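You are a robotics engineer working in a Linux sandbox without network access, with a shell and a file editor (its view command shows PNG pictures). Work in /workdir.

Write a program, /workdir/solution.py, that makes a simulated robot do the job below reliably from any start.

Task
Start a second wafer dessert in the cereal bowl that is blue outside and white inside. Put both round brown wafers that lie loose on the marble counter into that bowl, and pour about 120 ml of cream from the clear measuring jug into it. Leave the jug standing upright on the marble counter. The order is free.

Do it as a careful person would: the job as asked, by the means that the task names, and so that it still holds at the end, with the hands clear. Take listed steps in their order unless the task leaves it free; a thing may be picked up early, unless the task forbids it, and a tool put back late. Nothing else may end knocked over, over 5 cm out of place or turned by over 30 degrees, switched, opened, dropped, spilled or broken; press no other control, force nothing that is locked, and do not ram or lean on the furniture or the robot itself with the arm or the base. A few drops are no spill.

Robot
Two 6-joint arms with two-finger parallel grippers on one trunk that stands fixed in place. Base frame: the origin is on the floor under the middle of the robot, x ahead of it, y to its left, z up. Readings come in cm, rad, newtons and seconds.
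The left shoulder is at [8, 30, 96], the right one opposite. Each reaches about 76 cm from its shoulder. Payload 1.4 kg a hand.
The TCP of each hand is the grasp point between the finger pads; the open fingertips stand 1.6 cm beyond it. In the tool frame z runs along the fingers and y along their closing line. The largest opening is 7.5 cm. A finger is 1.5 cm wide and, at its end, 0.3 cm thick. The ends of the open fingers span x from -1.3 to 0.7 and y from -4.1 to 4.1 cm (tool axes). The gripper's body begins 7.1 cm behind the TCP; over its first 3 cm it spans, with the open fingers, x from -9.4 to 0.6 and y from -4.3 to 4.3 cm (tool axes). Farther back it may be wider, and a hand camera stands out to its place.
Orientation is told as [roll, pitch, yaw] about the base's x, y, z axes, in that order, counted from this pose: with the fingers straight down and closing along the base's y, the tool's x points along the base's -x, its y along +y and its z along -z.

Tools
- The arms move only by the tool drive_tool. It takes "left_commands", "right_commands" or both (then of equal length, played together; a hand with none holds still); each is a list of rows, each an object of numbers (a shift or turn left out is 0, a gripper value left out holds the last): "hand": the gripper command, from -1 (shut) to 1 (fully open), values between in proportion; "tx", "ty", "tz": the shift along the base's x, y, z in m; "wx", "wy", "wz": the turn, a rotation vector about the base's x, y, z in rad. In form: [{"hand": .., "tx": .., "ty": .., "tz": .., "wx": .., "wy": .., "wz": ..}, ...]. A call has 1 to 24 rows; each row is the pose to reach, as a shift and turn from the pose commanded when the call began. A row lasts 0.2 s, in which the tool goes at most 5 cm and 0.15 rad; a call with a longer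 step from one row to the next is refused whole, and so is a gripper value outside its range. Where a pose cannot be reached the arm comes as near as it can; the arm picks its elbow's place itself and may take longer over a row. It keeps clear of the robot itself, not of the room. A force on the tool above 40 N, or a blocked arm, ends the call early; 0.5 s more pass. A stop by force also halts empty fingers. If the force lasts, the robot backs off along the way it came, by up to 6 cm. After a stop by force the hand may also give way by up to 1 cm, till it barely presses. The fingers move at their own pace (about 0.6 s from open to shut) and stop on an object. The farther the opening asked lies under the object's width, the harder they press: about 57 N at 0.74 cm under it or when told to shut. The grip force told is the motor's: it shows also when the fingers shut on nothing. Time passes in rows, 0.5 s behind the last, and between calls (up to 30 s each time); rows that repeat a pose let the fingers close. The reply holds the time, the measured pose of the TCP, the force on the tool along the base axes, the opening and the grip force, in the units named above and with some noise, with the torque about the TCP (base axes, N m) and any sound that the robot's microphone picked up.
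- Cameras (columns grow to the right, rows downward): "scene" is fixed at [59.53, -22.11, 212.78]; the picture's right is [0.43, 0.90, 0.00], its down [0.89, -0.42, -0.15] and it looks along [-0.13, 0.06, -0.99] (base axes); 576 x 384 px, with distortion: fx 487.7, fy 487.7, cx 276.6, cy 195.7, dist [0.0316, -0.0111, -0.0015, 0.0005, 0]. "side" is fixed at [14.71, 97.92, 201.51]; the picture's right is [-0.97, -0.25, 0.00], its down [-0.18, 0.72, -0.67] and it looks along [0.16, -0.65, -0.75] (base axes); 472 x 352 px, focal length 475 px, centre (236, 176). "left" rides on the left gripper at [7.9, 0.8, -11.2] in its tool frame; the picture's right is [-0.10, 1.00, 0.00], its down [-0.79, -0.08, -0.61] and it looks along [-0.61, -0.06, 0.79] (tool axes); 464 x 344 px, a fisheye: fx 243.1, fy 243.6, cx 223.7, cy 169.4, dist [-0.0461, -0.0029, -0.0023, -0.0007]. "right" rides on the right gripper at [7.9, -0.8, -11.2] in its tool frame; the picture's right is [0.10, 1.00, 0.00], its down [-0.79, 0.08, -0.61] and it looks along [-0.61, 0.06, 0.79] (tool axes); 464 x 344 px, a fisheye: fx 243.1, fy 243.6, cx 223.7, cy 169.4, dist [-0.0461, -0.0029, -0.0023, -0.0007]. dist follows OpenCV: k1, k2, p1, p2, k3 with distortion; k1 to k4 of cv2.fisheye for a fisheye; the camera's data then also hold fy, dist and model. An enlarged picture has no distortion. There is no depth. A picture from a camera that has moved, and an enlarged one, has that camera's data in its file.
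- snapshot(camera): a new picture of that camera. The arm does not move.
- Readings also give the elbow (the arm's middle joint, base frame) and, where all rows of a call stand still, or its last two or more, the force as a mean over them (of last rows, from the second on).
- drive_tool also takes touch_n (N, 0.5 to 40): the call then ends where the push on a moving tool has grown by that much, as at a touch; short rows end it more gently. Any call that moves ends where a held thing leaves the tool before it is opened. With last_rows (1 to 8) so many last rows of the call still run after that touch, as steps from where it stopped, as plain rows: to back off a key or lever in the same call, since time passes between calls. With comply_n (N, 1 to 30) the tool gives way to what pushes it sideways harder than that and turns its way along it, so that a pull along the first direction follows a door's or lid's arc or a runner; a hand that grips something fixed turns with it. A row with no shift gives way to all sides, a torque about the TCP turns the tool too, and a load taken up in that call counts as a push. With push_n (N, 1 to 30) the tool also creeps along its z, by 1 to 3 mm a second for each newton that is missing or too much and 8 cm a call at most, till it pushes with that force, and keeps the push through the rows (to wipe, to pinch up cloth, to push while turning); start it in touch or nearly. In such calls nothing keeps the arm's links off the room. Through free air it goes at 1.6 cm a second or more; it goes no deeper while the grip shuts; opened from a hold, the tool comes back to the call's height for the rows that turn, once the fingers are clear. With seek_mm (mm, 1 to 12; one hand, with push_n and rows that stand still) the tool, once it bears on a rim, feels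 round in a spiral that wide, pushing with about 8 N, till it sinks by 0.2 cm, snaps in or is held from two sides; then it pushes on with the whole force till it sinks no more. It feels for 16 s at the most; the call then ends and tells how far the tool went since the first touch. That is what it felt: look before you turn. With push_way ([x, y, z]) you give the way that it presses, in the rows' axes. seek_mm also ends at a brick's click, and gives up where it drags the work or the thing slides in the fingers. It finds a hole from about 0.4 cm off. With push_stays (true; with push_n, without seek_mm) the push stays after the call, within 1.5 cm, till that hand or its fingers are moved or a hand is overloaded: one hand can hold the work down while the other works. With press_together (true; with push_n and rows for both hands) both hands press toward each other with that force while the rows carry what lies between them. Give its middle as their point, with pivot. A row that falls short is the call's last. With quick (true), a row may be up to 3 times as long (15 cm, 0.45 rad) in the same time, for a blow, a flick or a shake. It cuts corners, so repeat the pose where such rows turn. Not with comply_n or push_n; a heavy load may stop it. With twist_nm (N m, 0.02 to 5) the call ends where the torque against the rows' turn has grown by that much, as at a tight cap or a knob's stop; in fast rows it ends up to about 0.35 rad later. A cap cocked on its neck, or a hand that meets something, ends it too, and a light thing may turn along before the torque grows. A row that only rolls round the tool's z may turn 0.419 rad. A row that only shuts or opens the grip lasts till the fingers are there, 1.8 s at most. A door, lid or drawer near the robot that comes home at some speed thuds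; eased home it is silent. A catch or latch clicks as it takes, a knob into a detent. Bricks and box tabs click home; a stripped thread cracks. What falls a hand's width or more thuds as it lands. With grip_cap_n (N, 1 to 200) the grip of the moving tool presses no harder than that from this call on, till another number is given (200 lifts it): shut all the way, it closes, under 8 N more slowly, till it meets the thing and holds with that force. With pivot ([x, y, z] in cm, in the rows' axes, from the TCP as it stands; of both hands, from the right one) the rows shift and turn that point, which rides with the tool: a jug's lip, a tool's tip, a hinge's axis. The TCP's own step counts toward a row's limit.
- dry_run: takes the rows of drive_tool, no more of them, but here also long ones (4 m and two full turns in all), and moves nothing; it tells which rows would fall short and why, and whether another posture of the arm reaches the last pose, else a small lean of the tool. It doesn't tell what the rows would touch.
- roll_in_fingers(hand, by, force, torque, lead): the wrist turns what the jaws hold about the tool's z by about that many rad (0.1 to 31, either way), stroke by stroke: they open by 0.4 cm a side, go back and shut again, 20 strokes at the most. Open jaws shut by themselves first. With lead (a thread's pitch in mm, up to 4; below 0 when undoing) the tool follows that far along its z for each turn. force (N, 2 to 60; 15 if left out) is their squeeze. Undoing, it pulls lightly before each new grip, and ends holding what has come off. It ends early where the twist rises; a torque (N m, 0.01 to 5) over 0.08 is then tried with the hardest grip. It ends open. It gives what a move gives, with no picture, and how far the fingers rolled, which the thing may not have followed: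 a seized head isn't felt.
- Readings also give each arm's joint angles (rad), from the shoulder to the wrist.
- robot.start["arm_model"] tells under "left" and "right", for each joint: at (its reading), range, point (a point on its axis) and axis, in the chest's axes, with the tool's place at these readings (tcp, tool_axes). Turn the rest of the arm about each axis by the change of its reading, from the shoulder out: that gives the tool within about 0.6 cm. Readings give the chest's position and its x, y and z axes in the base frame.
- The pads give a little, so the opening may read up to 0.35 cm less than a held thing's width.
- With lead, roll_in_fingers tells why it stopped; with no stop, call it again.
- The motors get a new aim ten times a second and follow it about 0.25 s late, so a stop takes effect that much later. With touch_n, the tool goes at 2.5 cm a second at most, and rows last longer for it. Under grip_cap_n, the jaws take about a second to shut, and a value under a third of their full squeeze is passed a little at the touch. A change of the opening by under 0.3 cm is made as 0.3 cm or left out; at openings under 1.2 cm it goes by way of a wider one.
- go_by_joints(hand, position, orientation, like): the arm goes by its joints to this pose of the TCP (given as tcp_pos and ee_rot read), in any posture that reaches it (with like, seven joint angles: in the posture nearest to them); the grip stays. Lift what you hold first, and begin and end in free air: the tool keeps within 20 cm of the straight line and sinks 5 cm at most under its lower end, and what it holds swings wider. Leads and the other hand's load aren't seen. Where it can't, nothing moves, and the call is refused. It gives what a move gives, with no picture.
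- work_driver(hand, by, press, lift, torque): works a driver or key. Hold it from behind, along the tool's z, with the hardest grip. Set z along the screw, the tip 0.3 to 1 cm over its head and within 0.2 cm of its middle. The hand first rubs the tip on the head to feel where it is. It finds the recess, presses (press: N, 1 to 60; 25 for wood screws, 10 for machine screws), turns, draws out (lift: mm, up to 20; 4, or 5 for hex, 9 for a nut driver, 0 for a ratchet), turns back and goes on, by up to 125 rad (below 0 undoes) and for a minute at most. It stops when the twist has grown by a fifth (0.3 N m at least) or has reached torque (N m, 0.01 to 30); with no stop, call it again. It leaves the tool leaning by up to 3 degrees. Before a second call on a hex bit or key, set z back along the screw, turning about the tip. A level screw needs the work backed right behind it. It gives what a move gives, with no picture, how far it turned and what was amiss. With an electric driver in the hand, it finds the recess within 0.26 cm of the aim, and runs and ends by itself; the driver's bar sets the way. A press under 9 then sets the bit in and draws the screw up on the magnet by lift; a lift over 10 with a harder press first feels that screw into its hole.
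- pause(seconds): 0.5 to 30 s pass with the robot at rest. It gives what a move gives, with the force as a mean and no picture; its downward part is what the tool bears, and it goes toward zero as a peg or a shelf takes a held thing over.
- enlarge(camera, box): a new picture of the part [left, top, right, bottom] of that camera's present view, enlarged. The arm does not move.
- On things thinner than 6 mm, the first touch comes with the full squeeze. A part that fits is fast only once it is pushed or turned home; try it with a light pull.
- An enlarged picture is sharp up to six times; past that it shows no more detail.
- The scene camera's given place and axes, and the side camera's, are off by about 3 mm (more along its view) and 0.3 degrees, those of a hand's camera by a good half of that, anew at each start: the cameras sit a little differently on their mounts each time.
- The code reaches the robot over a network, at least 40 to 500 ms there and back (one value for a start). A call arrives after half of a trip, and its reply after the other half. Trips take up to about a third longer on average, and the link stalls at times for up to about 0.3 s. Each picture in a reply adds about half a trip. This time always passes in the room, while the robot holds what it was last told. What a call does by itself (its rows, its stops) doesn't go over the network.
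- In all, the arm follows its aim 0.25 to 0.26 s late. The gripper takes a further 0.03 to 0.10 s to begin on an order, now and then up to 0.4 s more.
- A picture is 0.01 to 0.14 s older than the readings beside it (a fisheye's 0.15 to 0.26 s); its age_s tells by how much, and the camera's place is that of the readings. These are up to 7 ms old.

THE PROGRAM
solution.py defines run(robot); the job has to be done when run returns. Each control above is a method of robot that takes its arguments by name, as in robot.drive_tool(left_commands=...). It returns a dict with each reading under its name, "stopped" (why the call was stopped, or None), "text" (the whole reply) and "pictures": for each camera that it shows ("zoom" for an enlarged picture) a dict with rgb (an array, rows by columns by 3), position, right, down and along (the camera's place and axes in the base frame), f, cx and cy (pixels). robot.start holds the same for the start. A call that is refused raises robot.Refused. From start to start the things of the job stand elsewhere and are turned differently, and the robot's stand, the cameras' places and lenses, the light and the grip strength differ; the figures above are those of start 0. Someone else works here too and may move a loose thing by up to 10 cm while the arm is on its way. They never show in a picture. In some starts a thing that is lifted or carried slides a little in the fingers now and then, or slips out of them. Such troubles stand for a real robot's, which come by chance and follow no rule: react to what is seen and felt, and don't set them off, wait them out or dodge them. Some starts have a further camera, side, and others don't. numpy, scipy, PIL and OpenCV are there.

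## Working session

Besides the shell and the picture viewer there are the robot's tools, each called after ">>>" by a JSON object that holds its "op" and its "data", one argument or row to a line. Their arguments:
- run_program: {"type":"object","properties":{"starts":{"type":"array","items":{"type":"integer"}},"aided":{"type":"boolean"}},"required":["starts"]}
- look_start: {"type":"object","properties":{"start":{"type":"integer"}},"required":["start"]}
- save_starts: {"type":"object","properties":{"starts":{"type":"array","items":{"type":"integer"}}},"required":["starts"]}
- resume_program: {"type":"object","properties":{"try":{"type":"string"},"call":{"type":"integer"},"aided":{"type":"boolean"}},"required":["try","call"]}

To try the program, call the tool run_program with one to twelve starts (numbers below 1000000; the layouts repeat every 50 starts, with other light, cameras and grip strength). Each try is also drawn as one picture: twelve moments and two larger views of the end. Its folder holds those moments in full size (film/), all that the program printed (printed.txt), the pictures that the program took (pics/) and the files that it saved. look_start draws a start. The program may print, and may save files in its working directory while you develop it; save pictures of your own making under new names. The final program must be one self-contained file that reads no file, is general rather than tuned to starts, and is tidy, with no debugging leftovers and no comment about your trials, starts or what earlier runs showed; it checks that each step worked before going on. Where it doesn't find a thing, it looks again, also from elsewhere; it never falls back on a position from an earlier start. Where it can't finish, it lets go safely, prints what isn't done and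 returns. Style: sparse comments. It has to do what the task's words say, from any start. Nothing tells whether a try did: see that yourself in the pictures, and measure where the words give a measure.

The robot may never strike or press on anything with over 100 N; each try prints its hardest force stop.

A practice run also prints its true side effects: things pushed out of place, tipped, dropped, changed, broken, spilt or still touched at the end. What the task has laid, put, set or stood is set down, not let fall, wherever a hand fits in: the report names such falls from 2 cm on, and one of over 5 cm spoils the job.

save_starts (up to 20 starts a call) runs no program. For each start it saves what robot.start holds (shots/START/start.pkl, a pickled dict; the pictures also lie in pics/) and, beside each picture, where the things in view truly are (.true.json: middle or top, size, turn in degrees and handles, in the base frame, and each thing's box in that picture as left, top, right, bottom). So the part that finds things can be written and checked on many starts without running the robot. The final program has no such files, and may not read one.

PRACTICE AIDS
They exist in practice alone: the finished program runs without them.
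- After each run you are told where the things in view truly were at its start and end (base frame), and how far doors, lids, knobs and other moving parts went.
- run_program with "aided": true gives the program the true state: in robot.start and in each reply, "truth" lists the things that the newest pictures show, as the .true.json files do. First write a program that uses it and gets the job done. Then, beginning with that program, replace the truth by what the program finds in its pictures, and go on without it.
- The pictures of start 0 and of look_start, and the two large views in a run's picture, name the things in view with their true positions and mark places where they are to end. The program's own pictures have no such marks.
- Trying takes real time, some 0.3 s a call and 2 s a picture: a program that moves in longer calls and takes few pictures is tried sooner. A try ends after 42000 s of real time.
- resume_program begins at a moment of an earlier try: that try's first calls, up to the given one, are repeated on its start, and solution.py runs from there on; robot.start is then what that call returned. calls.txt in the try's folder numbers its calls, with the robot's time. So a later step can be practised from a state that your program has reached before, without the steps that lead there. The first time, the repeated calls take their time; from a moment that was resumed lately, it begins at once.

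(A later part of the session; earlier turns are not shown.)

```bash
cd /workdir; cat src/a_geom.py src/b_things.py
```

```text
"""Puts the two loose wafers into the cereal bowl and pours 120 ml of cream over them."""
import cv2
import numpy as np
from scipy import ndimage
from scipy.spatial import cKDTree
from scipy.spatial.transform import Rotation

# Lengths are in cm, volumes in ml, angles in rad.
COUNTER = 90.0
UP = np.array([0.0, 0.0, 1.0])
rad = np.radians
norm = np.linalg.norm


class Trouble(Exception):
    pass


def turn(v):
    return cv2.Rodrigues(np.asarray(v, float))[0]


def turn_of(R):
    return Rotation.from_matrix(R).as_rotvec()


def about_z(a):
    return turn([0, 0, a])


def heading(a):
    return np.array([np.cos(a), np.sin(a), 0.0])


def bearing(v):
    return np.arctan2(v[1], v[0])


def wrap(a):
    return (a + np.pi) % (2 * np.pi) - np.pi


def unit(v):
    return v / (norm(v, axis=-1, keepdims=True) + 1e-12)


def gap(a, b):
    return norm(np.asarray(a)[..., :2] - np.asarray(b)[..., :2], axis=-1)


def ring(r, z, a):
    return np.stack(np.broadcast_arrays(r * np.cos(a), r * np.sin(a), z), -1)


class Pose:
    def __init__(self, p=(0, 0, 0), R=np.eye(3)):
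        self.p, self.R = np.array(p, float), np.array(R, float)

    def __call__(self, points):
        return np.asarray(points, float) @ self.R.T + self.p

    def __mul__(self, other):
        return Pose(self(other.p), self.R @ other.R)

    def inverse(self):
        return Pose(-self.R.T @ self.p, self.R.T)

    def moved(self, shift=(0, 0, 0), rotation=(0, 0, 0)):
        return Pose(self.p + shift, turn(rotation) @ self.R)

    def off(self, other):
        return norm(other.p - self.p), norm(turn_of(other.R @ self.R.T))

    def toward(self, other, share):
        return self.moved((other.p - self.p) * share, turn_of(other.R @ self.R.T) * share)

    @property
    def yaw(self):
        return bearing(self.R[:, 0])

    @property
    def lean(self):
        return np.arccos(np.clip(self.R[2, 2], -1, 1))


class View:
    """A picture with its camera."""

    def __init__(self, picture):
        self.rgb = np.asarray(picture["rgb"], np.float32)
        self.size = np.array(self.rgb.shape[1::-1])
        self.eye = np.array(picture["position"], float)
        self.axes = np.array([picture["right"], picture["down"], picture["along"]], float)
        self.f = np.array([picture["f"], picture.get("fy", picture["f"])], float)
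        self.centre = np.array([picture["cx"], picture["cy"]], float)
        self.dist = picture.get("dist")
        self.fisheye = picture.get("model") == "fisheye"
        self.layers = {}

    def _bend(self, xy):
        if self.dist is None:
            return xy
        k, r2 = self.dist, (xy ** 2).sum(-1, keepdims=True)
        if self.fisheye:
            r = np.sqrt(r2) + 1e-9
            t = np.arctan(r)
            return xy * t * (1 + k[0] * t ** 2 + k[1] * t ** 4 + k[2] * t ** 6 + k[3] * t ** 8) / r
        r2 = np.minimum(r2, 2.0)
        cross = 2 * xy[..., :1] * xy[..., 1:] * np.array([k[2], k[3]])
        return xy * (1 + k[0] * r2 + k[1] * r2 ** 2 + k[4] * r2 ** 3) + cross + (r2 + 2 * xy ** 2) * np.array([k[3], k[2]])

    def project(self, points):
        d = (np.asarray(points, float) - self.eye) @ self.axes.T
        return self._bend(d[..., :2] / np.maximum(d[..., 2:], 1e-3)) * self.f + self.centre

    def rays(self, pixels):
        bent = (np.asarray(pixels, float) - self.centre) / self.f
        xy = bent.copy()
        for _ in range(0 if self.dist is None else 25):
            xy += (bent - self._bend(xy)) * (1 + (xy ** 2).sum(-1, keepdims=True) * self.fisheye) ** 0.7
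        return unit(np.concatenate([xy, np.ones_like(xy[..., :1])], -1) @ self.axes)

    def on_level(self, pixels, z):
        d = self.rays(pixels)
        return self.eye + d * (z - self.eye[2]) / d[..., 2:]

    def shows(self, pixels, margin=2):
        return ((pixels >= margin) & (pixels < self.size - 1 - margin)).all(-1)

    def scale(self, point):
        """Pixels per cm about point."""
        across = np.cross(unit(point - self.eye), self.axes[:2])
        return norm(self.project(point + 0.1 * unit(across)) - self.project(point), axis=1).mean() / 0.1

    def layer(self, name, blur=0.8):
        if (name, blur) not in self.layers:
            r, g, b = np.log(cv2.GaussianBlur(self.rgb, (0, 0), 0.6) + 20).transpose(2, 0, 1)
            image = {"blue": b - r, "red": r - g - np.maximum(g - b, 0), "light": (r + g + b) / 3,
                     "colour": np.dstack([r, g, b])}[name]
            self.layers[name, blur] = cv2.GaussianBlur(image, (0, 0), blur)
        return self.layers[name, blur]


def sample(image, pixels):
    grid = pixels.reshape(-1, pixels.shape[-2], 2).astype(np.float32)
    values = cv2.remap(image, grid[..., 0], grid[..., 1], cv2.INTER_LINEAR, borderMode=cv2.BORDER_REPLICATE)
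    return values.reshape(pixels.shape[:-1] + image.shape[2:])


class Edge:
    """Points of a thing's outline, with what the picture shows across it."""

    def __init__(self, points, along, outward, layer, kind, full, width=0.0):
        self.points, self.along, self.outward = points, along, outward
        self.layer, self.kind, self.full, self.width = layer, kind, full, width

    def in_view(self, view, pose):
        pixels = view.project(pose(self.points))
        t = unit(view.project(pose(self.points + 0.05 * self.along)) - pixels)
        normals = np.stack([t[:, 1], -t[:, 0]], -1)
        out = view.project(pose(self.points + 0.05 * self.outward)) - pixels
        return pixels, normals * np.sign((normals * out).sum(-1, keepdims=True) + 1e-12)

    def response(self, view, pixels, normals, step):
        """From 0 to about 1: how much each pixel looks like this edge."""
        image = view.layer(self.layer, round(3 * step) / 5)
        inner, outer = sample(image, pixels - step * normals), sample(image, pixels + step * normals)
        if self.kind == "change":
            value = norm(outer - inner, axis=-1)
        elif self.kind in ("rise", "fall"):
            value = (outer - inner) * (1 if self.kind == "rise" else -1)
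        else:
            inner, outer = sample(image, pixels - 2 * step * normals), sample(image, pixels + 2 * step * normals)
            middle = sample(image, pixels)
            ridge, valley = middle - np.maximum(inner, outer), np.minimum(inner, outer) - middle
            value = {"ridge": ridge, "valley": valley, "line": np.maximum(ridge, valley)}[self.kind]
        value = np.maximum(value, 0) * view.shows(pixels)
        return value / (value + self.full)


def likely_poses(view, outline, pose, span, most=3):
    """Poses shifted by up to span across the line of sight, whose outlines lie well on the picture."""
    edges, score = outline(pose.inverse()(view.eye)), 0
    middle = pose(np.vstack([edge.points for edge in edges]).mean(0))
    scale = view.scale(middle)
    step = max(1.0, span * scale / 20)
    axis = np.arange(-span * scale, span * scale + 0.1, step)
    shifts = np.stack(np.meshgrid(axis, axis), -1)
    for edge in edges:
        pixels, normals = edge.in_view(view, pose)
        response = edge.response(view, pixels + shifts[:, :, None], normals, max(step, edge.width * scale))
        score = score + response.sum(-1) / max(len(pixels), 1)
    top = score == ndimage.maximum_filter(score, 5)
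    rays = view.rays(view.project(middle) + shifts[top][np.argsort(-score[top])[:most]])
    return [pose.moved(view.eye + ray * norm(middle - view.eye) - middle) for ray in rays]


def fit(view, outline, prior, spread, search):
    """Finds a thing's outline near prior. Gives the pose and each edge's share of matched points."""
    deeper = 0.45 * min(search, spread[2]) * unit(prior.p - view.eye)
    starts = [pose for way in ((-1, 0, 1) if norm(deeper) > 0.5 else (0,))
              for pose in likely_poses(view, outline, prior.moved(way * deeper), search)]
    return max((refine(view, outline, prior, spread, start) for start in starts), key=lambda found: sum(found[1]))


def refine(view, outline, prior, spread, pose, spans=(0.6, 0.45, 0.45, 0.3, 0.2, 0.15)):
    spread = np.asarray(spread, float)
    scale = view.scale(pose(np.vstack([edge.points for edge in outline(pose.inverse()(view.eye))]).mean(0)))
    for span in spans:
        reach = max(3.0, span * scale)
        offsets = np.linspace(-reach, reach, 41)
        found = []
        for edge in outline(pose.inverse()(view.eye)):
            pixels, normals = edge.in_view(view, pose)
            step = max(1.0, reach / 10, edge.width * scale)
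            score = edge.response(view, pixels[:, None] + offsets[:, None] * normals[:, None], normals[:, None], step)
            score = ndimage.gaussian_filter1d(score, 1.0, axis=1) * (1 - 0.3 * (offsets / reach) ** 2)
            at = offsets[score.argmax(1)]
            found.append((edge.points, pixels + at[:, None] * normals, normals, score.max(1)))
        points, targets, normals, strength = (np.concatenate(part) for part in zip(*found))

        def misses(p):
            return ((view.project(p(points)) - targets) * normals).sum(-1)

        noise = max(0.8, reach / 4)
        for _ in range(4):
            miss = misses(pose)
            slope = np.stack([(misses(pose.moved(d[:3], d[3:])) - miss) / 1e-3 for d in np.eye(6) * 1e-3], -1)
            weight = strength ** 2 / (1 + (miss / noise) ** 2) ** 2 / noise ** 2
            drift = np.r_[pose.p - prior.p, turn_of(pose.R @ prior.R.T)]
            d = np.linalg.solve(slope.T * weight @ slope + np.diag(spread ** -2.0),
                                -slope.T @ (weight * miss) - drift / spread ** 2)
            pose = pose.moved(d[:3], d[3:])
    good = (np.abs(misses(pose)) < max(1.5, 0.1 * scale)) & (strength > 0.3)
    return pose, [part.mean() if len(part) else 0.0 for part in np.split(good, np.cumsum([len(f[0]) for f in found])[:-1])]


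def circle(r, z, angles, *look):
    return Edge(ring(r, z, angles), ring(1, 0, angles + np.pi / 2), ring(1, 0, angles), *look)


def flanks(radii, heights, eye, *look):
    """The silhouette of a round body seen from eye."""
    slope = np.gradient(radii, heights)
    facing = (radii + slope * (eye[2] - heights)) / norm(eye[:2])
    seen = np.abs(facing) < 1
    a = bearing(eye) + np.r_[np.arccos(facing[seen]), -np.arccos(facing[seen])]
    r, z, s = (np.tile(v[seen], 2) for v in (radii, heights, slope))
    points, outward = ring(r, z, a), unit(ring(1, -s, a))
    return Edge(points, unit(np.cross(outward, points - eye)), outward, *look)


# Shapes, as heights and radii over each thing's foot. The jug's x axis points to its handle.
BOWL_RIM = 6.8
BOWL_OUTSIDE = ([0, 0.8, 1.5, 2.5, 3.5, 4.5, 5.5, 6.5, 6.8], [3.4, 3.6, 4.6, 5.7, 6.4, 6.9, 7.2, 7.4, 7.45])
BOWL_INSIDE = ([0.75, 0.95, 1.5, 2.5, 3.13, 4.12, 5.5, 6.8], [3.0, 3.42, 4.15, 5.25, 5.75, 6.33, 6.85, 7.1])
JUG_RIM = 14.42
JUG_OUTSIDE = ([0, JUG_RIM], [5.02, 5.97])
JUG_INSIDE = ([0.35, JUG_RIM], [4.84, 5.77])
JUG_MARKS = np.array([2.0, 3.6, 5.13, 6.62, 8.04, 9.42, 10.74, 12.03])
JUG_LIP = np.array([-7.1, 0, JUG_RIM])
JUG_BAR = np.array([9.45, 0, 8.0])
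WAFER = ([0.0, 0.15, 0.3, 0.45, 0.6, 0.7, 0.8], [1.42, 1.42, 1.33, 1.15, 0.88, 0.62, 0.0])
AROUND = np.linspace(-np.pi, np.pi, 72, endpoint=False)
PLACES = np.stack(np.meshgrid(np.arange(28, 82, 0.5), np.arange(-52, 48, 0.5), [COUNTER], indexing="ij"), -1)[:, :, 0]
STANDING = [2, 2, 1e-3, 1e-4, 1e-4, 0.3]
FROM_HAND = [2, 2, 2, 0.07, 0.07, 1e-3]


def radius(shape, z):
    return np.interp(z, *shape)


def content(shape, level):
    z = np.linspace(shape[0][0], max(level, shape[0][0]), 60)
    return np.pi * np.mean(radius(shape, z) ** 2) * (z[-1] - z[0])


def shell(shape):
    return np.vstack([ring(radius(shape, z), z, AROUND[::2]) for z in np.linspace(0, shape[0][-1], 14)])


def jug_rim(a):
    return ring(5.88 + 1.21 * np.exp(-(wrap(a - np.pi) / 0.31) ** 2), JUG_RIM, a)


BOWL_BODY = np.vstack([shell(BOWL_OUTSIDE), shell(BOWL_INSIDE)])
JUG_HANDLE = np.array([(x, y, z) for y in (-0.7, 0.7) for x, z in
                       [(9.45, z) for z in np.arange(3.5, 13)] + [(x, 13.4) for x in np.arange(6, 10)]])
JUG_BODY = np.vstack([shell(JUG_OUTSIDE), jug_rim(AROUND), JUG_HANDLE])


def facing(eye, half):
    return bearing(eye) + np.linspace(-half, half, 30)


def bowl_from_above(eye):
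    return [circle(7.33, BOWL_RIM, AROUND, "blue", "rise", 0.06)]


def bowl_from_aside(eye):
    z, near = np.arange(1, 6.6, 0.25), facing(eye, 1.3)
    return [circle(7.3, BOWL_RIM, near, "blue", "rise", 0.1),
            circle(7.3, BOWL_RIM, near + np.pi, "colour", "change", 0.1),
            flanks(radius(BOWL_OUTSIDE, z), z, eye, "blue", "fall", 0.1)]


def jug_from_above(eye):
    a = np.r_[AROUND, np.pi + np.linspace(-0.5, 0.5, 24)]
    along = unit(jug_rim(a + 0.01) - jug_rim(a))
    return [Edge(jug_rim(a), along, ring(1, 0, a), "light", "valley", 0.06)]


def jug_top(eye):
    z, rim = np.linspace(5, 14, 16), jug_from_above(eye)[0]
    return [Edge(rim.points, rim.along, rim.outward, "light", "line", 0.06),
            flanks(radius(JUG_OUTSIDE, z), z, eye, "colour", "change", 0.1)]


def wafer_outline(eye):
    z, near = np.linspace(0.05, 0.78, 25), facing(eye, 1.4)
    return [circle(1.42, 0.05, near, "blue", "rise", 0.15), flanks(radius(WAFER, z), z, eye, "blue", "rise", 0.15)]


def at_places(view, image, points):
    pixels = view.project(PLACES.reshape(-1, 1, 3) + points)
    return (sample(image.astype(np.float32), pixels) * view.shows(pixels)).mean(-1).reshape(PLACES.shape[:2])


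def edge_at_places(view, edge):
    points = PLACES.reshape(-1, 1, 3) + edge.points
    pixels = view.project(points)
    normals = unit(view.project(points + 0.05 * edge.outward) - pixels)
    return edge.response(view, pixels, normals, 1.0).mean(-1).reshape(PLACES.shape[:2])


def peaks(score, least, most=3):
    score = ndimage.gaussian_filter(score, 0.5)
    top = (score == ndimage.maximum_filter(score, 7)) & (score > least)
    return PLACES[top][np.argsort(-score[top])[:most]]


def tints(view):
    """The picture's log colours against those of the marble."""
    colour = view.layer("colour", 0.3)
    pixels = view.project(PLACES[30:70:2, ::2].reshape(-1, 3))
    return (colour - np.median(sample(colour, pixels[view.shows(pixels)][None])[0], 0)).transpose(2, 0, 1)


def bowl_candidates(view):
    r, g, b = tints(view)
    white = (np.abs(r - b) < 0.35) & (g > -0.5)
    inside = np.vstack([ring(k, BOWL_RIM, AROUND[::4]) for k in (2.5, 4.5, 6.3)])
    return peaks(edge_at_places(view, bowl_from_above(None)[0]) * at_places(view, white, inside) ** 2, 0.2)


def jug_candidates(view):
    return peaks(edge_at_places(view, circle(5.88, JUG_RIM, AROUND, "light", "valley", 0.05)), 0.15)


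def wafer_candidates(view):
    r, g, b = tints(view)
    brown = np.minimum(r - g, g - b) > 0.14
    inside = np.vstack([ring(k, 0.4, AROUND[::9]) for k in (0.4, 0.9)])
    beside = np.vstack([ring(k, 0.4, AROUND[::4]) for k in (2.3, 3.0)])
    return peaks(at_places(view, brown, inside) - 2 * at_places(view, r - b > 0.3, beside), 0.4, 6)


def on_jug(places, outward, *look):
    """An edge on the jug's wall, from azimuths in degrees, heights, and outward ways as (round, up)."""
    (a, z), (sideways, upward) = np.transpose(places), np.transpose(outward)
    tangent = ring(1, 0, rad(a) + np.pi / 2)
    return Edge(ring(radius(JUG_OUTSIDE, z), z, rad(a)), upward[:, None] * tangent + sideways[:, None] * UP,
                sideways[:, None] * tangent + upward[:, None] * UP, *look)


def jug_scale():
    """The red marks, their numbers, and the ends of both."""
    marks, numbers, ends = [], [], []
    for i, z in enumerate(JUG_MARKS):
        marks += [((a, z), (0, 1)) for a in np.arange(-109, -94 if i % 2 else -101, 2.5)]
        if i % 2:
            numbers += [((a, z), (0, 1)) for a in np.linspace(-88.5, -79, 5)]
            ends += [((-67 if i == 7 else -77, z + dz), (1, 0)) for dz in np.linspace(-0.12, 0.12, 5)]
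        else:
            ends += [((-100.7, z), (1, 0))] * 2
    return [on_jug(*zip(*marks), "red", "ridge", 0.04, 0.05), on_jug(*zip(*numbers), "red", "ridge", 0.04, 0.28),
            on_jug(*zip(*ends), "red", "fall", 0.04, 0.2)]


def jug_from_aside(eye):
    z, low = np.linspace(3, 13.5, 10), np.linspace(0.5, 2.2, 8)
    return jug_scale() + [circle(4.85, 0.35, facing(eye, 1.1), "light", "fall", 0.1),
                          flanks(radius(JUG_INSIDE, low), low, eye, "colour", "change", 0.1),
                          flanks(radius(JUG_OUTSIDE, z), z, eye, "colour", "change", 0.2)]


def jug_in_hand(eye):
    z = np.linspace(0.5, 9.5, 16)
    return jug_scale() + [circle(5.0, 0.03, facing(eye, 1.1), "colour", "change", 0.1),
                          flanks(radius(JUG_OUTSIDE, z), z, eye, "colour", "change", 0.1)]


def cavity():
    z = np.arange(0.4, JUG_RIM, 0.1)
    r, a = np.sqrt((np.arange(400) + 0.5) / 400), np.arange(400) * 2.39996
    wall = radius(JUG_INSIDE, z)[:, None]
    return ring(wall * r, z[:, None], a + 7 * z[:, None]).reshape(-1, 3), np.repeat(np.pi * wall ** 2 * 0.1 / 400, 400)


JUG_CELLS, JUG_CELL_SIZES = cavity()


def cream_volume(up, height):
    """What the jug holds under the plane at height along up, in the jug's frame."""
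    return JUG_CELL_SIZES @ np.clip((height - JUG_CELLS @ up) / 0.2 + 0.5, 0, 1)


def cream_height(up, volume):
    heights = JUG_CELLS @ up
    order = np.argsort(heights)
    return np.interp(volume, np.cumsum(JUG_CELL_SIZES[order]), heights[order])


def shore(up, height):
    """Points where that plane meets the jug's wall and floor, and how they move as it rises."""
    a = np.linspace(0, 2 * np.pi, 1440, endpoint=False)
    rising = ring(0.066, 1, a)
    points = ring(4.817, 0, a)
    points += rising * ((height - points @ up) / (rising @ up))[:, None]
    dry = points[:, 2] < JUG_INSIDE[0][0]
    points[dry] = ring(JUG_INSIDE[1][0], JUG_INSIDE[0][0], a[dry])
    rising[dry] = up * [1, 1, 0]
    rising /= (rising @ up)[:, None]
    points += rising * (height - points @ up)[:, None]
    run = np.r_[0, np.cumsum(norm(np.diff(points, axis=0), axis=1))]
    even = np.searchsorted(run, np.linspace(0, run[-1], 150, endpoint=False))
    return points[even], rising[even]


def gauge(view, jug, up, volume, span, lean):
    """The cream's surface within span and lean of the given one: its normal, the volume, and how well it shows."""
    points, rising = shore(up, cream_height(up, volume))
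    along = unit(np.roll(points, 1, 0) - np.roll(points, -1, 0))
    low = points[:, 2] < 8.5
    edge = Edge(points[low], along[low], rising[low], "colour", "change", 0.08)
    middle = edge.points.mean(0)
    rises = np.arange(-1, 1, 0.04 / (span + 9 * lean + 0.3)) * (span + 9 * lean + 0.3)
    pixels = view.project(jug(edge.points[:, None] + rises[:, None] * edge.outward[:, None]))
    response = edge.response(view, pixels, edge.in_view(view, jug)[1][:, None], max(1.2, 0.07 * view.scale(jug(middle))))
    response -= ndimage.uniform_filter1d(response, 25, axis=1)
    side, grid = unit(np.cross(up, [0, 1, 0])), np.arange(-lean, lean + 1e-6, 0.01)
    leans = (grid[:, None, None] * side + grid[:, None] * np.cross(up, side)).reshape(-1, 3)
    lifts = np.arange(-span, span + 1e-6, 0.04)
    at = (lifts[:, None, None] - leans @ (edge.points - middle).T - rises[0]) / 0.04
    score = sample(response, np.stack(np.broadcast_arrays(at, np.arange(len(edge.points))), -1)).mean(-1)
    best = np.unravel_index(score.argmax(), score.shape)[0]
    weight = np.maximum(score - 0.8 * score.max(), 1e-9) * (np.abs(lifts - lifts[best]) < 0.25)[:, None]
    middle = middle + np.average(lifts, weights=weight.sum(1)) * up
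    up = unit(up + np.average(leans, axis=0, weights=weight.sum(0)))
    return up, cream_volume(up, middle @ up), score.max()


def standing_volume(view, jug):
    """The cream in the upright jug, seen from well above its surface."""
    top = min(jug.inverse()(view.eye)[2] - 1.5, 8.0)
    return gauge(view, jug, UP, content(JUG_INSIDE, (top + 1) / 2), (top - 1) / 2, 0.02)[1:]


def bowl_level(view, bowl):
    """The height of the cream's outermost edge on the bowl's wall, and how well it shows."""
    levels, a = np.arange(0.8, 5.2, 0.02), np.linspace(0, 2 * np.pi, 120, endpoint=False)[:, None]
    pixels, outer = (view.project(bowl(ring(radius(BOWL_INSIDE, levels) + more, levels, a))) for more in (0, 0.05))
    response = Edge(None, None, None, "light", "fall", 0.05).response(view, pixels, unit(outer - pixels), 1.2)
    score = ndimage.gaussian_filter1d(response.mean(0), 2.0)
    score -= np.median(score)
    i = np.flatnonzero((score == ndimage.maximum_filter1d(score, 15)) & (score >= 0.7 * score.max()))[-1]
    return levels[i], score[i]


def brown_in_bowl(view, bowl):
    """The places in the bowl, 0.2 cm apart, that wafers cover."""
    cells = np.stack(np.meshgrid(*[np.arange(-6.4, 6.5, 0.2)] * 2, [1.5]), -1).reshape(-1, 3)
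    cells = cells[gap(cells, [0, 0]) < 6.4]
    blue = sample(view.layer("blue"), view.project(bowl(cells))[None])[0]
    return cells[blue < np.median(blue) - 0.2]


def fit_bowl(view, place):
    bowl, (rim,) = fit(view, bowl_from_above, Pose(place), STANDING, search=2.0)
    across = sample(view.layer("blue", 0.3), view.project(bowl(ring(np.arange(6.8, 8.2, 0.05), BOWL_RIM, AROUND[:, None]))))
    blue = np.mean(across.max(1) - np.maximum(across[:, 0], np.minimum(across[:, -1], 0.3)) > 0.08)
    return bowl, min(rim, 2 * blue)


def fit_jug(view, place):
    place = fit(view, lambda eye: [circle(5.88, JUG_RIM, AROUND, "light", "valley", 0.06)], Pose(place), STANDING, 2.0)[0].p
    rim = jug_from_above(None)[0]
    turned = [Pose(place, about_z(a)) for a in AROUND]
    scores = [rim.response(view, *(part[None] for part in rim.in_view(view, pose)), 2.0).sum() for pose in turned]
    jug = turned[np.argmax(scores)]
    jug, (share,) = refine(view, jug_from_above, jug, STANDING, jug, (0.4, 0.3, 0.2, 0.15))
    return jug, share


def tipped(azimuth, tilt):
    return about_z(azimuth + np.pi) @ turn([0, -tilt, 0])


def brimming_tilt(volume):
    """The tilt at which the jug holds just that much."""
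    tilts = rad(np.arange(88, 10, -4))
    return np.interp(volume, [cream_volume(up, JUG_LIP @ up) for up in (tipped(0, a)[2] for a in tilts)], tilts)
```

```bash
cd /workdir; cat src/c_arm.py src/d_scene.py
```

```text
DOWN = np.diag([-1.0, 1.0, -1.0])
ELBOW_STRAIGHT = 0.45
ROW_KEYS = ("tx", "ty", "tz", "wx", "wy", "wz")


def aim(azimuth, pitch):
    """Fingers that lean by pitch from straight down toward azimuth, and close level."""
    return about_z(azimuth) @ turn([0, -pitch, 0]) @ DOWN


def backed(pose, distance):
    return pose.moved(-distance * pose.R[:, 2])


def line(a, b, step=2.0, swing=0.08):
    n = max(1, int(np.ceil((np.array(a.off(b)) / (step, swing)).max())))
    return [a.toward(b, (i + 1) / n) for i in range(n)]


def hand_balls(opening):
    """The hand as balls (x, y, z, radius) in the tool's frame."""
    finger = [(-0.4, 0.15, 1.0, 0.1), (-0.8, 0.4, -1.5, 0.7), (-0.8, 0.8, -4, 1.2), (-3.5, 0.8, -4.5, 1.3),
              (-0.9, 1.0, -6.3, 1.5), (-4.4, 1.0, -6.5, 1.5), (-8, 1.0, -6.8, 1.5)]
    balls = [(x, side * (opening / 2 + y), z, r) for x, y, z, r in finger for side in (-1, 1)]
    balls += [(x, y, -8.9, 2.0) for x in (-1.2, -4.4, -7.6) for y in (-2.5, 0, 2.5)]
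    balls += [(-4.4, 0, -13, 3.5), (-9.5, 0, -12, 2.5), (-4.4, 0, -18, 4.5), (-4.4, 0, -24, 5.5),
              (1, 0, -13, 1.0), (4.5, 0, -12, 1.0), (7.9, 0, -11.2, 1.8)]
    return np.array(balls)


def hand_at(poses, opening):
    balls = hand_balls(opening)
    return np.array([pose(balls[:, :3]) for pose in poses]), balls[:, 3]


def clearance(poses, opening, things):
    """For each pose, the room between the hand and the points of things or the counter."""
    points, radii = hand_at(poses, opening)
    room = points[..., 2] - COUNTER + 2.0 * (radii < 1.25) * (hand_balls(opening)[:, 2] > -5)
    if len(things):
        room = np.minimum(room, cKDTree(things).query(points, distance_upper_bound=12)[0])
    return (room - radii).min(1)


class Chain:
    """An arm's kinematics, for many poses at once."""

    def __init__(self, model, chest):
        self.live = norm(model["axis"], axis=1) > 0.5
        self.rest, self.limits, points, axes = (np.array(model[k], float)[self.live] for k in ("at", "range", "point", "axis"))
        self.points, self.axes = points + chest, unit(axes)
        self.limits[2, 0] = ELBOW_STRAIGHT
        self.tool = Pose(np.array(model["tcp"]) + chest, Rotation.from_matrix(np.transpose(model["tool_axes"])).as_matrix())

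    def forward(self, joints):
        R, t = np.tile(np.eye(3), (len(joints), 1, 1)), np.zeros((len(joints), 3))
        places, axes = [], []
        for axis, point, angle in zip(self.axes, self.points, (joints - self.rest).T):
            places.append(R @ point + t)
            axes.append(R @ axis)
            R = R @ Rotation.from_rotvec(angle[:, None] * axis).as_matrix()
            t = places[-1] - R @ point
        return R @ self.tool.p + t, R @ self.tool.R, np.stack(places, 1), np.stack(axes, 1)

    def poses(self, joints):
        return [Pose(p, R) for p, R in zip(*self.forward(joints)[:2])]

    def solve(self, poses):
        """The joints for each pose, and their slack to the limits (below 0 where it is out of reach)."""
        goal_p, goal_R = np.array([pose.p for pose in poses]), np.array([pose.R for pose in poses])
        joints = np.tile(self.rest, (len(poses), 1))
        for _ in range(22):
            p, R, places, axes = self.forward(joints)
            miss = np.c_[(goal_p - p) / 20, turn_of(goal_R @ R.transpose(0, 2, 1))]
            slope = np.concatenate([np.cross(axes, p[:, None] - places) / 20, axes], -1)
            pull = (slope @ miss[..., None])[..., 0]
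            slope *= ~((joints <= self.limits[:, 0]) & (pull < 0) | (joints >= self.limits[:, 1]) & (pull > 0))[..., None]
            damping = (1e-3 + 0.5 * norm(miss, axis=1))[:, None, None] * np.eye(6)
            step = np.linalg.solve(slope @ slope.transpose(0, 2, 1) + damping, slope @ miss[..., None])[..., 0]
            step *= np.minimum(1, 0.4 / (np.abs(step).max(1, keepdims=True) + 1e-9))
            joints = np.clip(joints + step, *self.limits.T)
        slack = np.minimum(joints - self.limits[:, 0], self.limits[:, 1] - joints).min(1)
        return joints, slack - 5 * norm(miss, axis=1)

    def sweep(self, a, b):
        """Poses along an even motion of the joints, short enough for rows."""
        trial = self.poses(np.linspace(a, b, 11))
        longest = np.max([x.off(y) for x, y in zip(trial, trial[1:])], 0)
        return self.poses(np.linspace(a, b, 2 + int(10 * (longest / (3.0, 0.11)).max())))[1:]


class Arm:
    def __init__(self, rig, side):
        self.rig, self.side, self.sign = rig, side, 1 if side == "left" else -1
        start = rig.robot.start
        self.chain = Chain(start["arm_model"][side], np.array(start["chest position"]))
        self.aimed = self.pose

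    def read(self, name):
        return np.array(self.rig.state[f"{self.side}_{name}"], float)

    @property
    def pose(self):
        return Pose(self.read("tcp_pos"), Rotation.from_euler("xyz", self.read("ee_rot")).as_matrix() @ DOWN)

    @property
    def joints(self):
        return self.read("joint angles")[self.chain.live]

    @property
    def width(self):
        return float(self.read("width"))

    @property
    def lead(self):
        """How far the command lies ahead of the soft arm: a shift and a turn."""
        return self.aimed.p - self.pose.p, turn_of(self.aimed.R @ self.pose.R.T)

    def command(self, poses, opening=None, **options):
        """Drives through these commanded poses. Tells whether nothing stopped it."""
        for i in range(0, len(poses), 24):
            lead, batch = self.lead, poses[i:i + 24]
            rows = [dict(zip(ROW_KEYS, np.r_[(pose.p - self.aimed.p) / 100, turn_of(pose.R @ self.aimed.R.T)].tolist()))
                    for pose in batch]
            for row in rows if opening is not None else []:
                row["hand"] = float(np.clip(opening / 3.75 - 1, -1, 1))
            if self.rig.call("drive_tool", **{self.side + "_commands": rows}, **options)["stopped"]:
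                self.aimed = self.pose.moved(*lead)
                return False
            self.aimed = batch[-1]
        return True

    def follow(self, poses, start=None, **options):
        """Drives along poses that begin at start, with the command's present lead."""
        start = start or self.pose
        lead = self.aimed.p - start.p, turn_of(self.aimed.R @ start.R.T)
        return self.command([pose.moved(*lead) for pose in poses], **options)

    def glide(self, goal, step=2.0, swing=0.08, **options):
        return self.follow(line(self.pose, goal, step, swing), **options)

    def settle(self, goal, near, tries=3, step=1.0):
        for _ in range(tries):
            if np.all(np.array(self.pose.off(goal)) < (near, 0.03)):
                break
            if not self.glide(goal, step, 0.05):
                raise Trouble(f"the {self.side} hand was stopped")

    def grip(self, opening, **options):
        return self.command([self.aimed] * 3, opening, **options)

    def travel(self, goal, things, opening=None):
        """Goes by the joints to goal, over the things."""
        here, wide = self.pose, max(self.width, opening or 0)
        ends = clearance([here, goal], wide, things)
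        routes = []
        for up, down in ((0, 0), (6, 0), (0, 6), (6, 6), (12, 12), (20, 20)):
            stops = [backed(end, rise / 2).moved(UP * rise * 0.7) for end, rise in ((here, up), (goal, down)) if rise]
            joints = [self.joints, *self.chain.solve(stops + [goal])[0]]
            poses = [pose for a, b in zip(joints, joints[1:]) for pose in self.chain.sweep(a, b)]
            from_ends = np.array([[norm(pose.p - end.p) for end in (here, goal)] for pose in poses])
            needed = np.minimum(3.0, (ends - 0.5 + 0.2 * from_ends).min(1))
            routes.append((min(0, (clearance(poses, wide, things) - needed).min()), -len(poses), poses))
        lack, _, poses = max(routes, key=lambda route: route[:2])
        if lack < -1.5:
            raise Trouble(f"the {self.side} hand has no free way")
        if not self.follow(poses, self.chain.poses(self.joints[None])[0], opening=opening):
            raise Trouble(f"the {self.side} hand was stopped on its way")


class Rig:
    """The robot with its latest readings, its arms and its cameras."""

    def __init__(self, robot):
        self.robot, self.state = robot, dict(robot.start)
        self.arms = {side: Arm(self, side) for side in ("left", "right")}
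        self.seen = {name: View(picture) for name, picture in robot.start["pictures"].items()}
        self.mounts = {side: arm.pose.inverse() * Pose(self.seen[side].eye, self.seen[side].axes.T)
                       for side, arm in self.arms.items()}

    def call(self, name, **arguments):
        try:
            reply = getattr(self.robot, name)(**arguments)
        except self.robot.Refused as refusal:
            raise Trouble(f"{name} was refused: {refusal}")
        self.state.update(reply)
        return reply

    def look(self, camera):
        return View(self.call("snapshot", camera=camera)["pictures"][camera])

    def close_look(self, camera, points, margin):
        """An enlarged picture of these points and of what lies within margin of them."""
        lens = self.seen[camera]
        if camera in self.arms:
            place = self.arms[camera].pose * self.mounts[camera]
            lens.eye, lens.axes = place.p, place.R.T
        d = (np.atleast_2d(points) - lens.eye) @ lens.axes.T
        depth = np.maximum(d[:, 2:], 1.0)
        window = np.clip([((d[:, :2] - margin) / depth).min(0), ((d[:, :2] + margin) / depth).max(0)], -2, 2)
        widest = np.abs(window).max(0)
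        widest *= min(1, 1.95 / norm(widest))
        (x0, y0), (x1, y1) = np.clip(window, -widest, widest)
        corners = lens.project(lens.eye + np.array([[[x, y, 1] for x in (x0, x1)] for y in (y0, y1)]) @ lens.axes)
        low = np.maximum([corners[:, 0, 0].max(), corners[0, :, 1].max()], 0)
        high = np.minimum([corners[:, 1, 0].min(), corners[1, :, 1].min()], lens.size)
        if (high - low).min() < 16:
            return self.look(camera)
        return View(self.call("enlarge", camera=camera, box=[int(round(v)) for v in (*low, *high)])["pictures"]["zoom"])


def apart(points, others):
    return cKDTree(others).query(points)[0].min()


class Scene:
    """Where the things stand, and the hands' ways among them."""

    def __init__(self, rig):
        self.rig, self.arms = rig, list(rig.arms.values())
        self.bowl = self.jug = None
        self.wafers, self.brown = [], np.zeros((0, 3))

    def things(self):
        bodies = ((self.bowl, BOWL_BODY), (self.jug, JUG_BODY))
        return np.vstack([np.zeros((0, 3))] + [pose(body) for pose, body in bodies if pose])

    def merits(self, arm, paths, opening, things=None):
        """How well each path suits the arm, by its slack in the joints and its room."""
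        poses = [pose for path in paths for pose in path]
        slack = arm.chain.solve(poses)[1].reshape(len(paths), -1).min(1)
        room = clearance(poses, opening, self.things() if things is None else things).reshape(len(paths), -1).min(1)
        return np.where((slack > 0.06) & (room > 0.3), 6 * np.minimum(slack, 0.35) + 1.5 * np.minimum(room, 2.0), -np.inf)

    def park(self, arm):
        goal = Pose([26, 42 * arm.sign, 110], aim(0.3 * arm.sign, rad(30)))
        if arm.pose.off(goal)[0] > 5:
            arm.travel(goal, self.things())

    def cameras(self):
        """The scene camera, then others, each brought to where it overlooks the counter."""
        yield from (name for name in ("scene", "side") if name in self.rig.seen)
        for arm in self.arms:
            arm.travel(Pose([40, 14 * arm.sign, 116], aim(0, rad(12))), self.things(), 7.5)
            yield arm.side
            self.park(arm)

    def locate(self, camera, view, candidates, measure):
        for place in candidates(view):
            close = self.rig.close_look(camera, place + 8 * UP, 11)
            pose, share = measure(close, place)
            note("locate", camera, measure.__name__, pose.p, np.degrees(pose.yaw), share)
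            if share > 0.4:
                return pose, close
        return None, None

    def find_bowl(self, camera="scene", view=None):
        bowl, close = self.locate(camera, view or self.rig.look(camera), bowl_candidates, fit_bowl)
        if bowl:
            self.bowl, self.brown = Pose(bowl.p), brown_in_bowl(close, Pose(bowl.p))
        return bool(bowl)

    @property
    def wafers_in_bowl(self):
        return len(self.brown) * 0.2 ** 2 / (np.pi * WAFER[1][0] ** 2)

    def survey(self, wafers_due):
        """Finds the bowl, the jug and, if any are due, loose wafers."""
        has_bowl, jug, self.wafers = False, None, []
        for camera in self.cameras():
            view = self.rig.look(camera)
            has_bowl = has_bowl or self.find_bowl(camera, view)
            jug = jug or self.locate(camera, view, jug_candidates, fit_jug)[0]
            self.jug = jug or self.jug
            self.wafers = self.wafers or list(wafer_candidates(view))
            if has_bowl and jug:
                self.wafers = [place for place in self.wafers if gap(place, self.bowl.p) > 6.5]
                if self.wafers or not wafers_due or self.wafers_in_bowl > 1.6:
                    break
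        for arm in self.arms:
            self.park(arm)
        note("survey", self.wafers, self.wafers_in_bowl)
        if not (has_bowl and jug):
            raise Trouble("the upright jug isn't found" if has_bowl else "the bowl isn't found")

    def sight(self, arm, outline, expected, spread, search):
        """A thing's pose among the arm's own readings, each edge's share that shows, and the hand camera's view."""
        eye = (arm.pose * self.rig.mounts[arm.side]).p
        points = np.vstack([edge.points for edge in outline(expected.inverse()(eye))])
        view = self.rig.close_look(arm.side, expected(points), search + 0.5)
        pose, shares = fit(view, outline, expected, spread, search)
        note("sight", outline.__name__, pose.p, pose.p - expected.p, np.degrees(turn_of(pose.R @ expected.R.T)), np.array(shares))
        return pose, shares, view
```

```bash
cd /workdir; cat src/e_wafer.py src/f_jug.py src/h_job.py
```

```text
FINGERTIP = np.array([0.6, 0, 1.6])
WAFER_OPENING = 4.8
RELEASE_OPENING = 3.8
WAFER_GRIP = 5


def pinch(point, azimuth, pitch):
    """The hand with the lowest corners of its fingertips at point's two sides."""
    R = aim(azimuth, pitch)
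    return Pose(point - R @ FINGERTIP + 0.1 * heading(azimuth), R)


def above(hand, height):
    back = backed(hand, 0.7 * height)
    return back.moved((height + hand.p[2] - back.p[2]) * UP)


def over_rim(hand):
    back = backed(hand, 4.0)
    return back.moved((BOWL_RIM + 3.2 - back.p[2]) * UP)


class WaferMove:
    """Lays one wafer into the bowl."""

    def __init__(self, scene, place):
        self.scene, self.wafer = scene, Pose(place)
        options = [(azimuth, pitch) for azimuth in rad(np.arange(-90, 91, 10)) for pitch in rad(np.r_[10:46:5, 48, 51])]
        paths = [[above(pinch(place, *option), height) for height in (0, 3, 6)] for option in options]
        plans = []
        for arm in scene.arms:
            merits = scene.merits(arm, paths, WAFER_OPENING) - [4 * abs(pitch - 0.3) for _, pitch in options]
            azimuth, pitch = options[merits.argmax()]
            if merits.max() > -np.inf:
                merit, release = self.plan_release(arm, pitch)
                plans.append((merits.max() + merit, arm, azimuth, pitch, release))
        note("plan", [(p[0], p[1].side, *np.degrees(p[2:4])) for p in plans])
        if all(plan[0] == -np.inf for plan in plans):
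            raise Trouble("no hand can take the wafer to the bowl")
        _, self.arm, self.azimuth, self.pitch, self.release = max(plans, key=lambda plan: plan[0])
        self.hand = pinch(np.zeros(3), self.azimuth, self.pitch)

    def plan_release(self, arm, held_pitch):
        """The merit and the pose, in the bowl's frame, of the best way to lay the wafer on a free spot."""
        hands, costs = [], []
        for azimuth in rad(np.arange(-90, 91, 15)):
            for ahead, aside in ((-1.6, 0), (1.0, -1.5), (1.0, 1.5), (2.4, 0)):
                spot = about_z(azimuth) @ [ahead, aside, BOWL_INSIDE[0][0]]
                taken = np.sum(gap(self.scene.brown, spot) < 1.4) > 10
                for pitch in rad(np.arange(20, 71, 5)):
                    for drop in (0.4, 0.9, 1.4, 2.0, 3.0):
                        drop = max(drop, 0.8 * taken + 0.3, 1.4 * abs(np.sin(pitch - held_pitch)) + 0.2)
                        hands.append(pinch(spot + drop * UP, azimuth, pitch))
                        costs.append(1.5 * drop + 2 * (drop > 1.5) + taken)
        paths = [[self.scene.bowl * hand, self.scene.bowl * over_rim(hand)] for hand in hands]
        merits = self.scene.merits(arm, paths, RELEASE_OPENING) - costs
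        return merits.max(), hands[merits.argmax()]

    def held(self):
        return 1.9 < self.arm.width < 3.3

    def sight(self, expected, spread, search):
        self.wafer, shares, _ = self.scene.sight(self.arm, wafer_outline, expected, spread, search)
        if np.mean(shares) < 0.4:
            raise Trouble("the wafer isn't where it was seen")

    def pick(self):
        arm, hand = self.arm, self.hand
        arm.travel(self.wafer * above(hand, 6), self.scene.things(), WAFER_OPENING)
        for height, near, search in ((6, 0.8, 3.0), (2, 0.25, 1.0)):
            arm.settle(self.wafer * above(hand, height), near)
            self.sight(self.wafer, FROM_HAND, search)
        for _ in range(3):
            arm.settle((self.wafer * hand).moved(UP), 0.2)
            arm.glide((self.wafer * hand).moved(-0.7 * UP), 0.4)
            # The fingertips now rest on the counter, which fixes the wafer's height.
            self.sight(self.wafer.moved((arm.pose(FINGERTIP) - self.wafer.p)[2] * UP), [2, 2, 0.01, 0.03, 0.03, 1e-3], 0.8)
            miss = (self.wafer * hand).p - arm.pose.p
            note("miss", miss @ heading(self.azimuth), miss @ heading(self.azimuth + np.pi / 2))
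            if abs(miss @ heading(self.azimuth)) < 0.25 and norm(miss) < 0.6:
                break
        arm.grip(0, grip_cap_n=WAFER_GRIP)
        note("shut", arm.width, arm.read("finger_force"))
        arm.glide(above(self.wafer * hand, 3), 0.7)
        if not self.held():
            raise Trouble("the wafer isn't held")

    def reach_bowl(self):
        """Brings the wafer over the bowl. Gives the bowl as the hand sees it, or None."""
        bowl = self.scene.bowl
        self.arm.travel(bowl * over_rim(self.release), self.scene.things())
        for search in (3.5, 1.0):
            bowl, shares, _ = self.scene.sight(self.arm, bowl_from_aside, bowl, FROM_HAND, search)
            if np.mean(shares) < 0.55 or gap(bowl.p, self.scene.bowl.p) > 4:
                return None
            if search > 1:
                self.arm.settle(bowl * over_rim(self.release), 0.4)
        return bowl

    def lay(self):
        arm = self.arm
        for _ in range(3):
            bowl = self.reach_bowl()
            if bowl:
                break
            arm.travel(self.wafer * above(self.hand, 10), self.scene.things())
            self.scene.find_bowl()
            merit, self.release = self.plan_release(arm, self.pitch)
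            if merit == -np.inf:
                break
        if not bowl:
            raise Trouble("the bowl isn't where the hand can reach into it")
        goal = bowl * self.release
        arm.settle(goal.moved(1.8 * UP), 0.3, tries=2)
        arm.settle(goal, 0.3, tries=2, step=0.5)
        note("low", arm.pose.p - goal.p, arm.width, self.release(FINGERTIP), np.degrees(np.arccos(-goal.R[2, 2])))
        if not self.held():
            raise Trouble("the wafer has slipped out")
        arm.grip(RELEASE_OPENING)
        lifted = arm.pose.moved(2 * UP)
        arm.follow(line(arm.pose, lifted, 1.0) + line(lifted, bowl * over_rim(self.release)))

    def lay_back(self):
        self.arm.travel(self.wafer * above(self.hand, 3), self.scene.things())
        self.arm.settle(self.wafer * self.hand, 0.4, step=0.5)

    def run(self):
        try:
            self.pick()
            self.lay()
        except Trouble:
            if self.held():
                self.lay_back()
            self.arm.grip(WAFER_OPENING)
            self.arm.glide(above(self.arm.pose, 5))
            raise


RIM_OPENING = 4.5
RIM_GRIP = 25
BAR_OPENING = 4.0
CARRY_HEIGHT = 3.5
JUG_LOWER = JUG_BODY[(JUG_BODY[:, 2] < 11) & (JUG_BODY[:, 0] < 6)]


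def by_handle(pitch):
    """The hand in the jug's frame, with the handle's bar between its fingers."""
    return backed(Pose(JUG_BAR + [0, 0, 0.6], aim(np.pi / 2, pitch)), -1.0)


def before_handle(hand):
    return backed(hand, 8.5).moved(1.5 * UP)


def by_rim(a, way, pitch):
    """The hand in the jug's frame, with the wall between its fingers."""
    return Pose(ring(5.8, JUG_RIM - 1.2, a), aim(a + way * np.pi / 2, pitch))


def pouring(bowl, azimuth, tilt):
    """The jug's pose at this tilt, low and clear of the counter and of the bowl."""
    short = np.interp(tilt, rad([0, 32]), [9.5, 2.8])
    past_rim = BOWL_RIM + 0.4 + (7.45 - short + 0.85 / np.cos(tilt)) / np.tan(tilt + 0.066)
    past_counter = CARRY_HEIGHT + JUG_RIM * np.cos(tilt) - 2.1 * np.sin(tilt)
    R = tipped(azimuth, tilt)
    return Pose(bowl - short * heading(azimuth) + max(past_rim, past_counter, BOWL_RIM + 2.8) * UP - R @ JUG_LIP, R)


def round_bowl(bowl, a, b):
    """Upright poses from a to b that keep their distance from the bowl."""
    swing, by = wrap(bearing(b.p - bowl) - bearing(a.p - bowl)), wrap(b.yaw - a.yaw)
    poses = []
    for share in np.linspace(0, 1, 2 + int(max(norm(b.p - a.p) / 1.5, abs(by) / 0.06))):
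        p = bowl + heading(bearing(a.p - bowl) + swing * share) * (gap(a.p, bowl) * (1 - share) + gap(b.p, bowl) * share)
        poses.append(Pose([*p[:2], a.p[2] + (b.p[2] - a.p[2]) * share], about_z(a.yaw + by * share)))
    return poses


def plan_pour(scene):
    """The arm, grasp and spout azimuth for the pour, and how the jug has to stand for that grasp."""
    bowl, plans = scene.bowl(BOWL_BODY), []
    room = min(2, apart(scene.jug(JUG_BODY), bowl) - 0.1)
    azimuths = rad(np.arange(20, 116, 5))
    stands = [scene.jug.moved([0, shift, 0], rad(by) * UP) for shift in (0, 4, 8, -4) for by in range(-180, 180, 10)]
    stands = [jug for jug in stands if np.sin(jug.yaw) < 0.3 and apart(jug(JUG_BODY), bowl) > room]
    effort = np.array([1.5 * (shift + by > 0.01) + 0.15 * shift + 0.4 * by for shift, by in map(scene.jug.off, stands)])
    for arm in scene.arms:
        for pitch in rad([62, 70, 77]):
            hand = by_handle(pitch)
            paths = [[pouring(scene.bowl.p, azimuth, rad(tilt)) * hand for tilt in (0, 25, 45, 60, 78)] for azimuth in azimuths]
            pours = scene.merits(arm, paths, 1.0, bowl) - 0.5 * np.abs(azimuths - rad(85))
            paths = [[jug * hand, jug * backed(hand, 5), jug * before_handle(hand), (jug * hand).moved(4 * UP)] for jug in stands]
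            picks = scene.merits(arm, paths, BAR_OPENING, bowl) - effort
            plans.append((pours.max() + picks.max() - pitch, arm, hand, azimuths[pours.argmax()], stands[picks.argmax()]))
    note("pour plans", [(p[0], p[1].side, np.degrees(p[3]), np.degrees(p[4].yaw), p[4].p[1] - scene.jug.p[1]) for p in plans])
    merit, *plan = max(plans, key=lambda plan: plan[0])
    if merit == -np.inf:
        raise Trouble("no hand can pour from the jug into the bowl")
    return plan


def plan_swivel(scene, goal):
    """The arm, its pinch on the jug's rim, and the jug's poses while it is turned toward goal."""
    bowl, short, plans = scene.bowl(BOWL_BODY), wrap(goal.yaw - scene.jug.yaw), []
    room = min(1.5, apart(scene.jug(JUG_BODY), bowl) - 0.1)
    hands = [by_rim(rad(side * a), way, rad(pitch)) for a in range(45, 136, 15) for side in (1, -1)
             for way in (1, -1) for pitch in range(15, 61, 9)]
    for by in (short, short - np.copysign(2 * np.pi, short)):
        shares = np.linspace(0, 1, 2 + int(abs(by) / rad(15)))
        jugs = [scene.jug.moved((goal.p - scene.jug.p) * share, UP * by * share) for share in shares]
        if min(apart(jug(JUG_BODY), bowl) for jug in jugs) < room:
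            continue
        paths = [[jug * hand, jug * backed(hand, 8)] for hand in hands for jug in jugs]
        # Other things stand on the counter's far side, so the hand keeps to the near one.
        depth = hand_at([path[0] for path in paths], RIM_OPENING)[0][..., 0].max(1) - scene.jug.p[0]
        for arm in scene.arms:
            merits = scene.merits(arm, paths, RIM_OPENING, bowl) - np.where(depth > 10, np.inf, 0.1 * np.maximum(depth - 4, 0))
            merits = np.minimum.accumulate(merits.reshape(len(hands), -1), axis=1)
            merits = (merits + 5 * shares - abs(by) + 1.5 * (shares == 1))[:, 1:]
            i, j = np.unravel_index(merits.argmax(), merits.shape)
            plans.append((merits[i, j], arm, hands[i], jugs[:j + 2]))
    note("strokes", [(p[0], p[1].side, p[2].p, np.degrees(np.arccos(-p[2].R[2, 2])), np.degrees(p[3][-1].yaw)) for p in plans])
    if all(plan[0] == -np.inf for plan in plans):
        raise Trouble("the jug can't be turned")
    return max(plans, key=lambda plan: plan[0])[1:]


def swivel(scene, goal):
    """Turns the jug on the counter by its rim, so that its handle can be taken."""
    arm, hand, jugs = plan_swivel(scene, goal)
    jug = scene.jug
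    arm.travel(jug * backed(hand, 8), scene.things(), RIM_OPENING)
    for back, near, search in ((8, 0.8, 3.0), (4.5, 0.4, 1.0)):
        arm.settle(jug * backed(hand, back), near)
        jug, shares, _ = scene.sight(arm, jug_top, jug, FROM_HAND, search)
        if np.mean(shares) < 0.4:
            raise Trouble("the jug isn't where it was seen")
    try:
        for back in (3.2, 1.5, 0):
            arm.settle(jug * backed(hand, back), 0.4, tries=2)
        slack = arm.lead
        arm.grip(0, grip_cap_n=RIM_GRIP)
        note("rim", arm.width, arm.read("finger_force"))
        held = scene.jug.inverse() * arm.pose
        way = [pose for a, b in zip(jugs, jugs[1:]) for pose in line(a * held, b * held, 0.7, 0.07)]
        for i in range(0, len(way), 6):
            if not 0.15 < arm.width < 1.5 or not arm.follow(way[i:i + 6]):
                raise Trouble("the jug's rim isn't held")
            note("stroke", arm.pose.p - way[i:i + 6][-1].p, np.degrees(turn_of(arm.pose.R @ way[i:i + 6][-1].R.T)), arm.width, arm.lead)
            scene.jug = arm.pose * held.inverse()
        arm.command(line(arm.aimed, arm.pose.moved(*slack), 0.5, 0.04))
    finally:
        arm.grip(RIM_OPENING)
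        arm.glide(backed(arm.pose, 7), 1.5)


class Job:
    def __init__(self, robot):
        self.scene = Scene(Rig(robot))
        self.laid, self.poured = 0, 0.0
        self.wafer_tries, self.pour_tries = 8, 9

    def raise_hands(self):
        for arm in self.scene.arms:
            clear = arm.pose.moved([-3, 0, 0])
            arm.follow(line(arm.pose, clear) + line(clear, clear.moved(max(0, 104 - clear.p[2]) * UP), 3.5))

    def step(self):
        """Does the next thing that is due. Tells whether there was one."""
        scene = self.scene
        for arm in scene.arms:
            scene.park(arm)
        scene.survey(wafers_due=self.laid < 2 and self.wafer_tries > 0)
        if scene.wafers and self.wafer_tries > 0 and (self.laid < 2 or scene.wafers_in_bowl < 1.6):
            self.wafer_tries -= 1
            WaferMove(scene, scene.wafers[self.wafer_tries % len(scene.wafers) - 1]).run()
            self.laid += 1
        elif self.poured < PORTION - 15 and self.pour_tries > 0:
            self.wafer_tries, self.pour_tries = 0, self.pour_tries - 1
            arm, hand, azimuth, stand = plan_pour(scene)
            if max(stand.off(scene.jug)) > 0.01:
                swivel(scene, stand)
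            else:
                pour = Pour(scene, arm, hand, azimuth, self.poured)
                try:
                    pour.run()
                finally:
                    self.poured = pour.poured
        else:
            return False
        return True

    def work(self):
        self.raise_hands()
        for _ in range(20):
            try:
                if not self.step():
                    break
            except Trouble as trouble:
                print(f"Trying again, as {trouble}.")
        note("FINAL", bowl_level(self.scene.rig.close_look("scene", self.scene.bowl.p + 4 * UP, 8.5), self.scene.bowl))


def run(robot):
    Job(robot).work()
```

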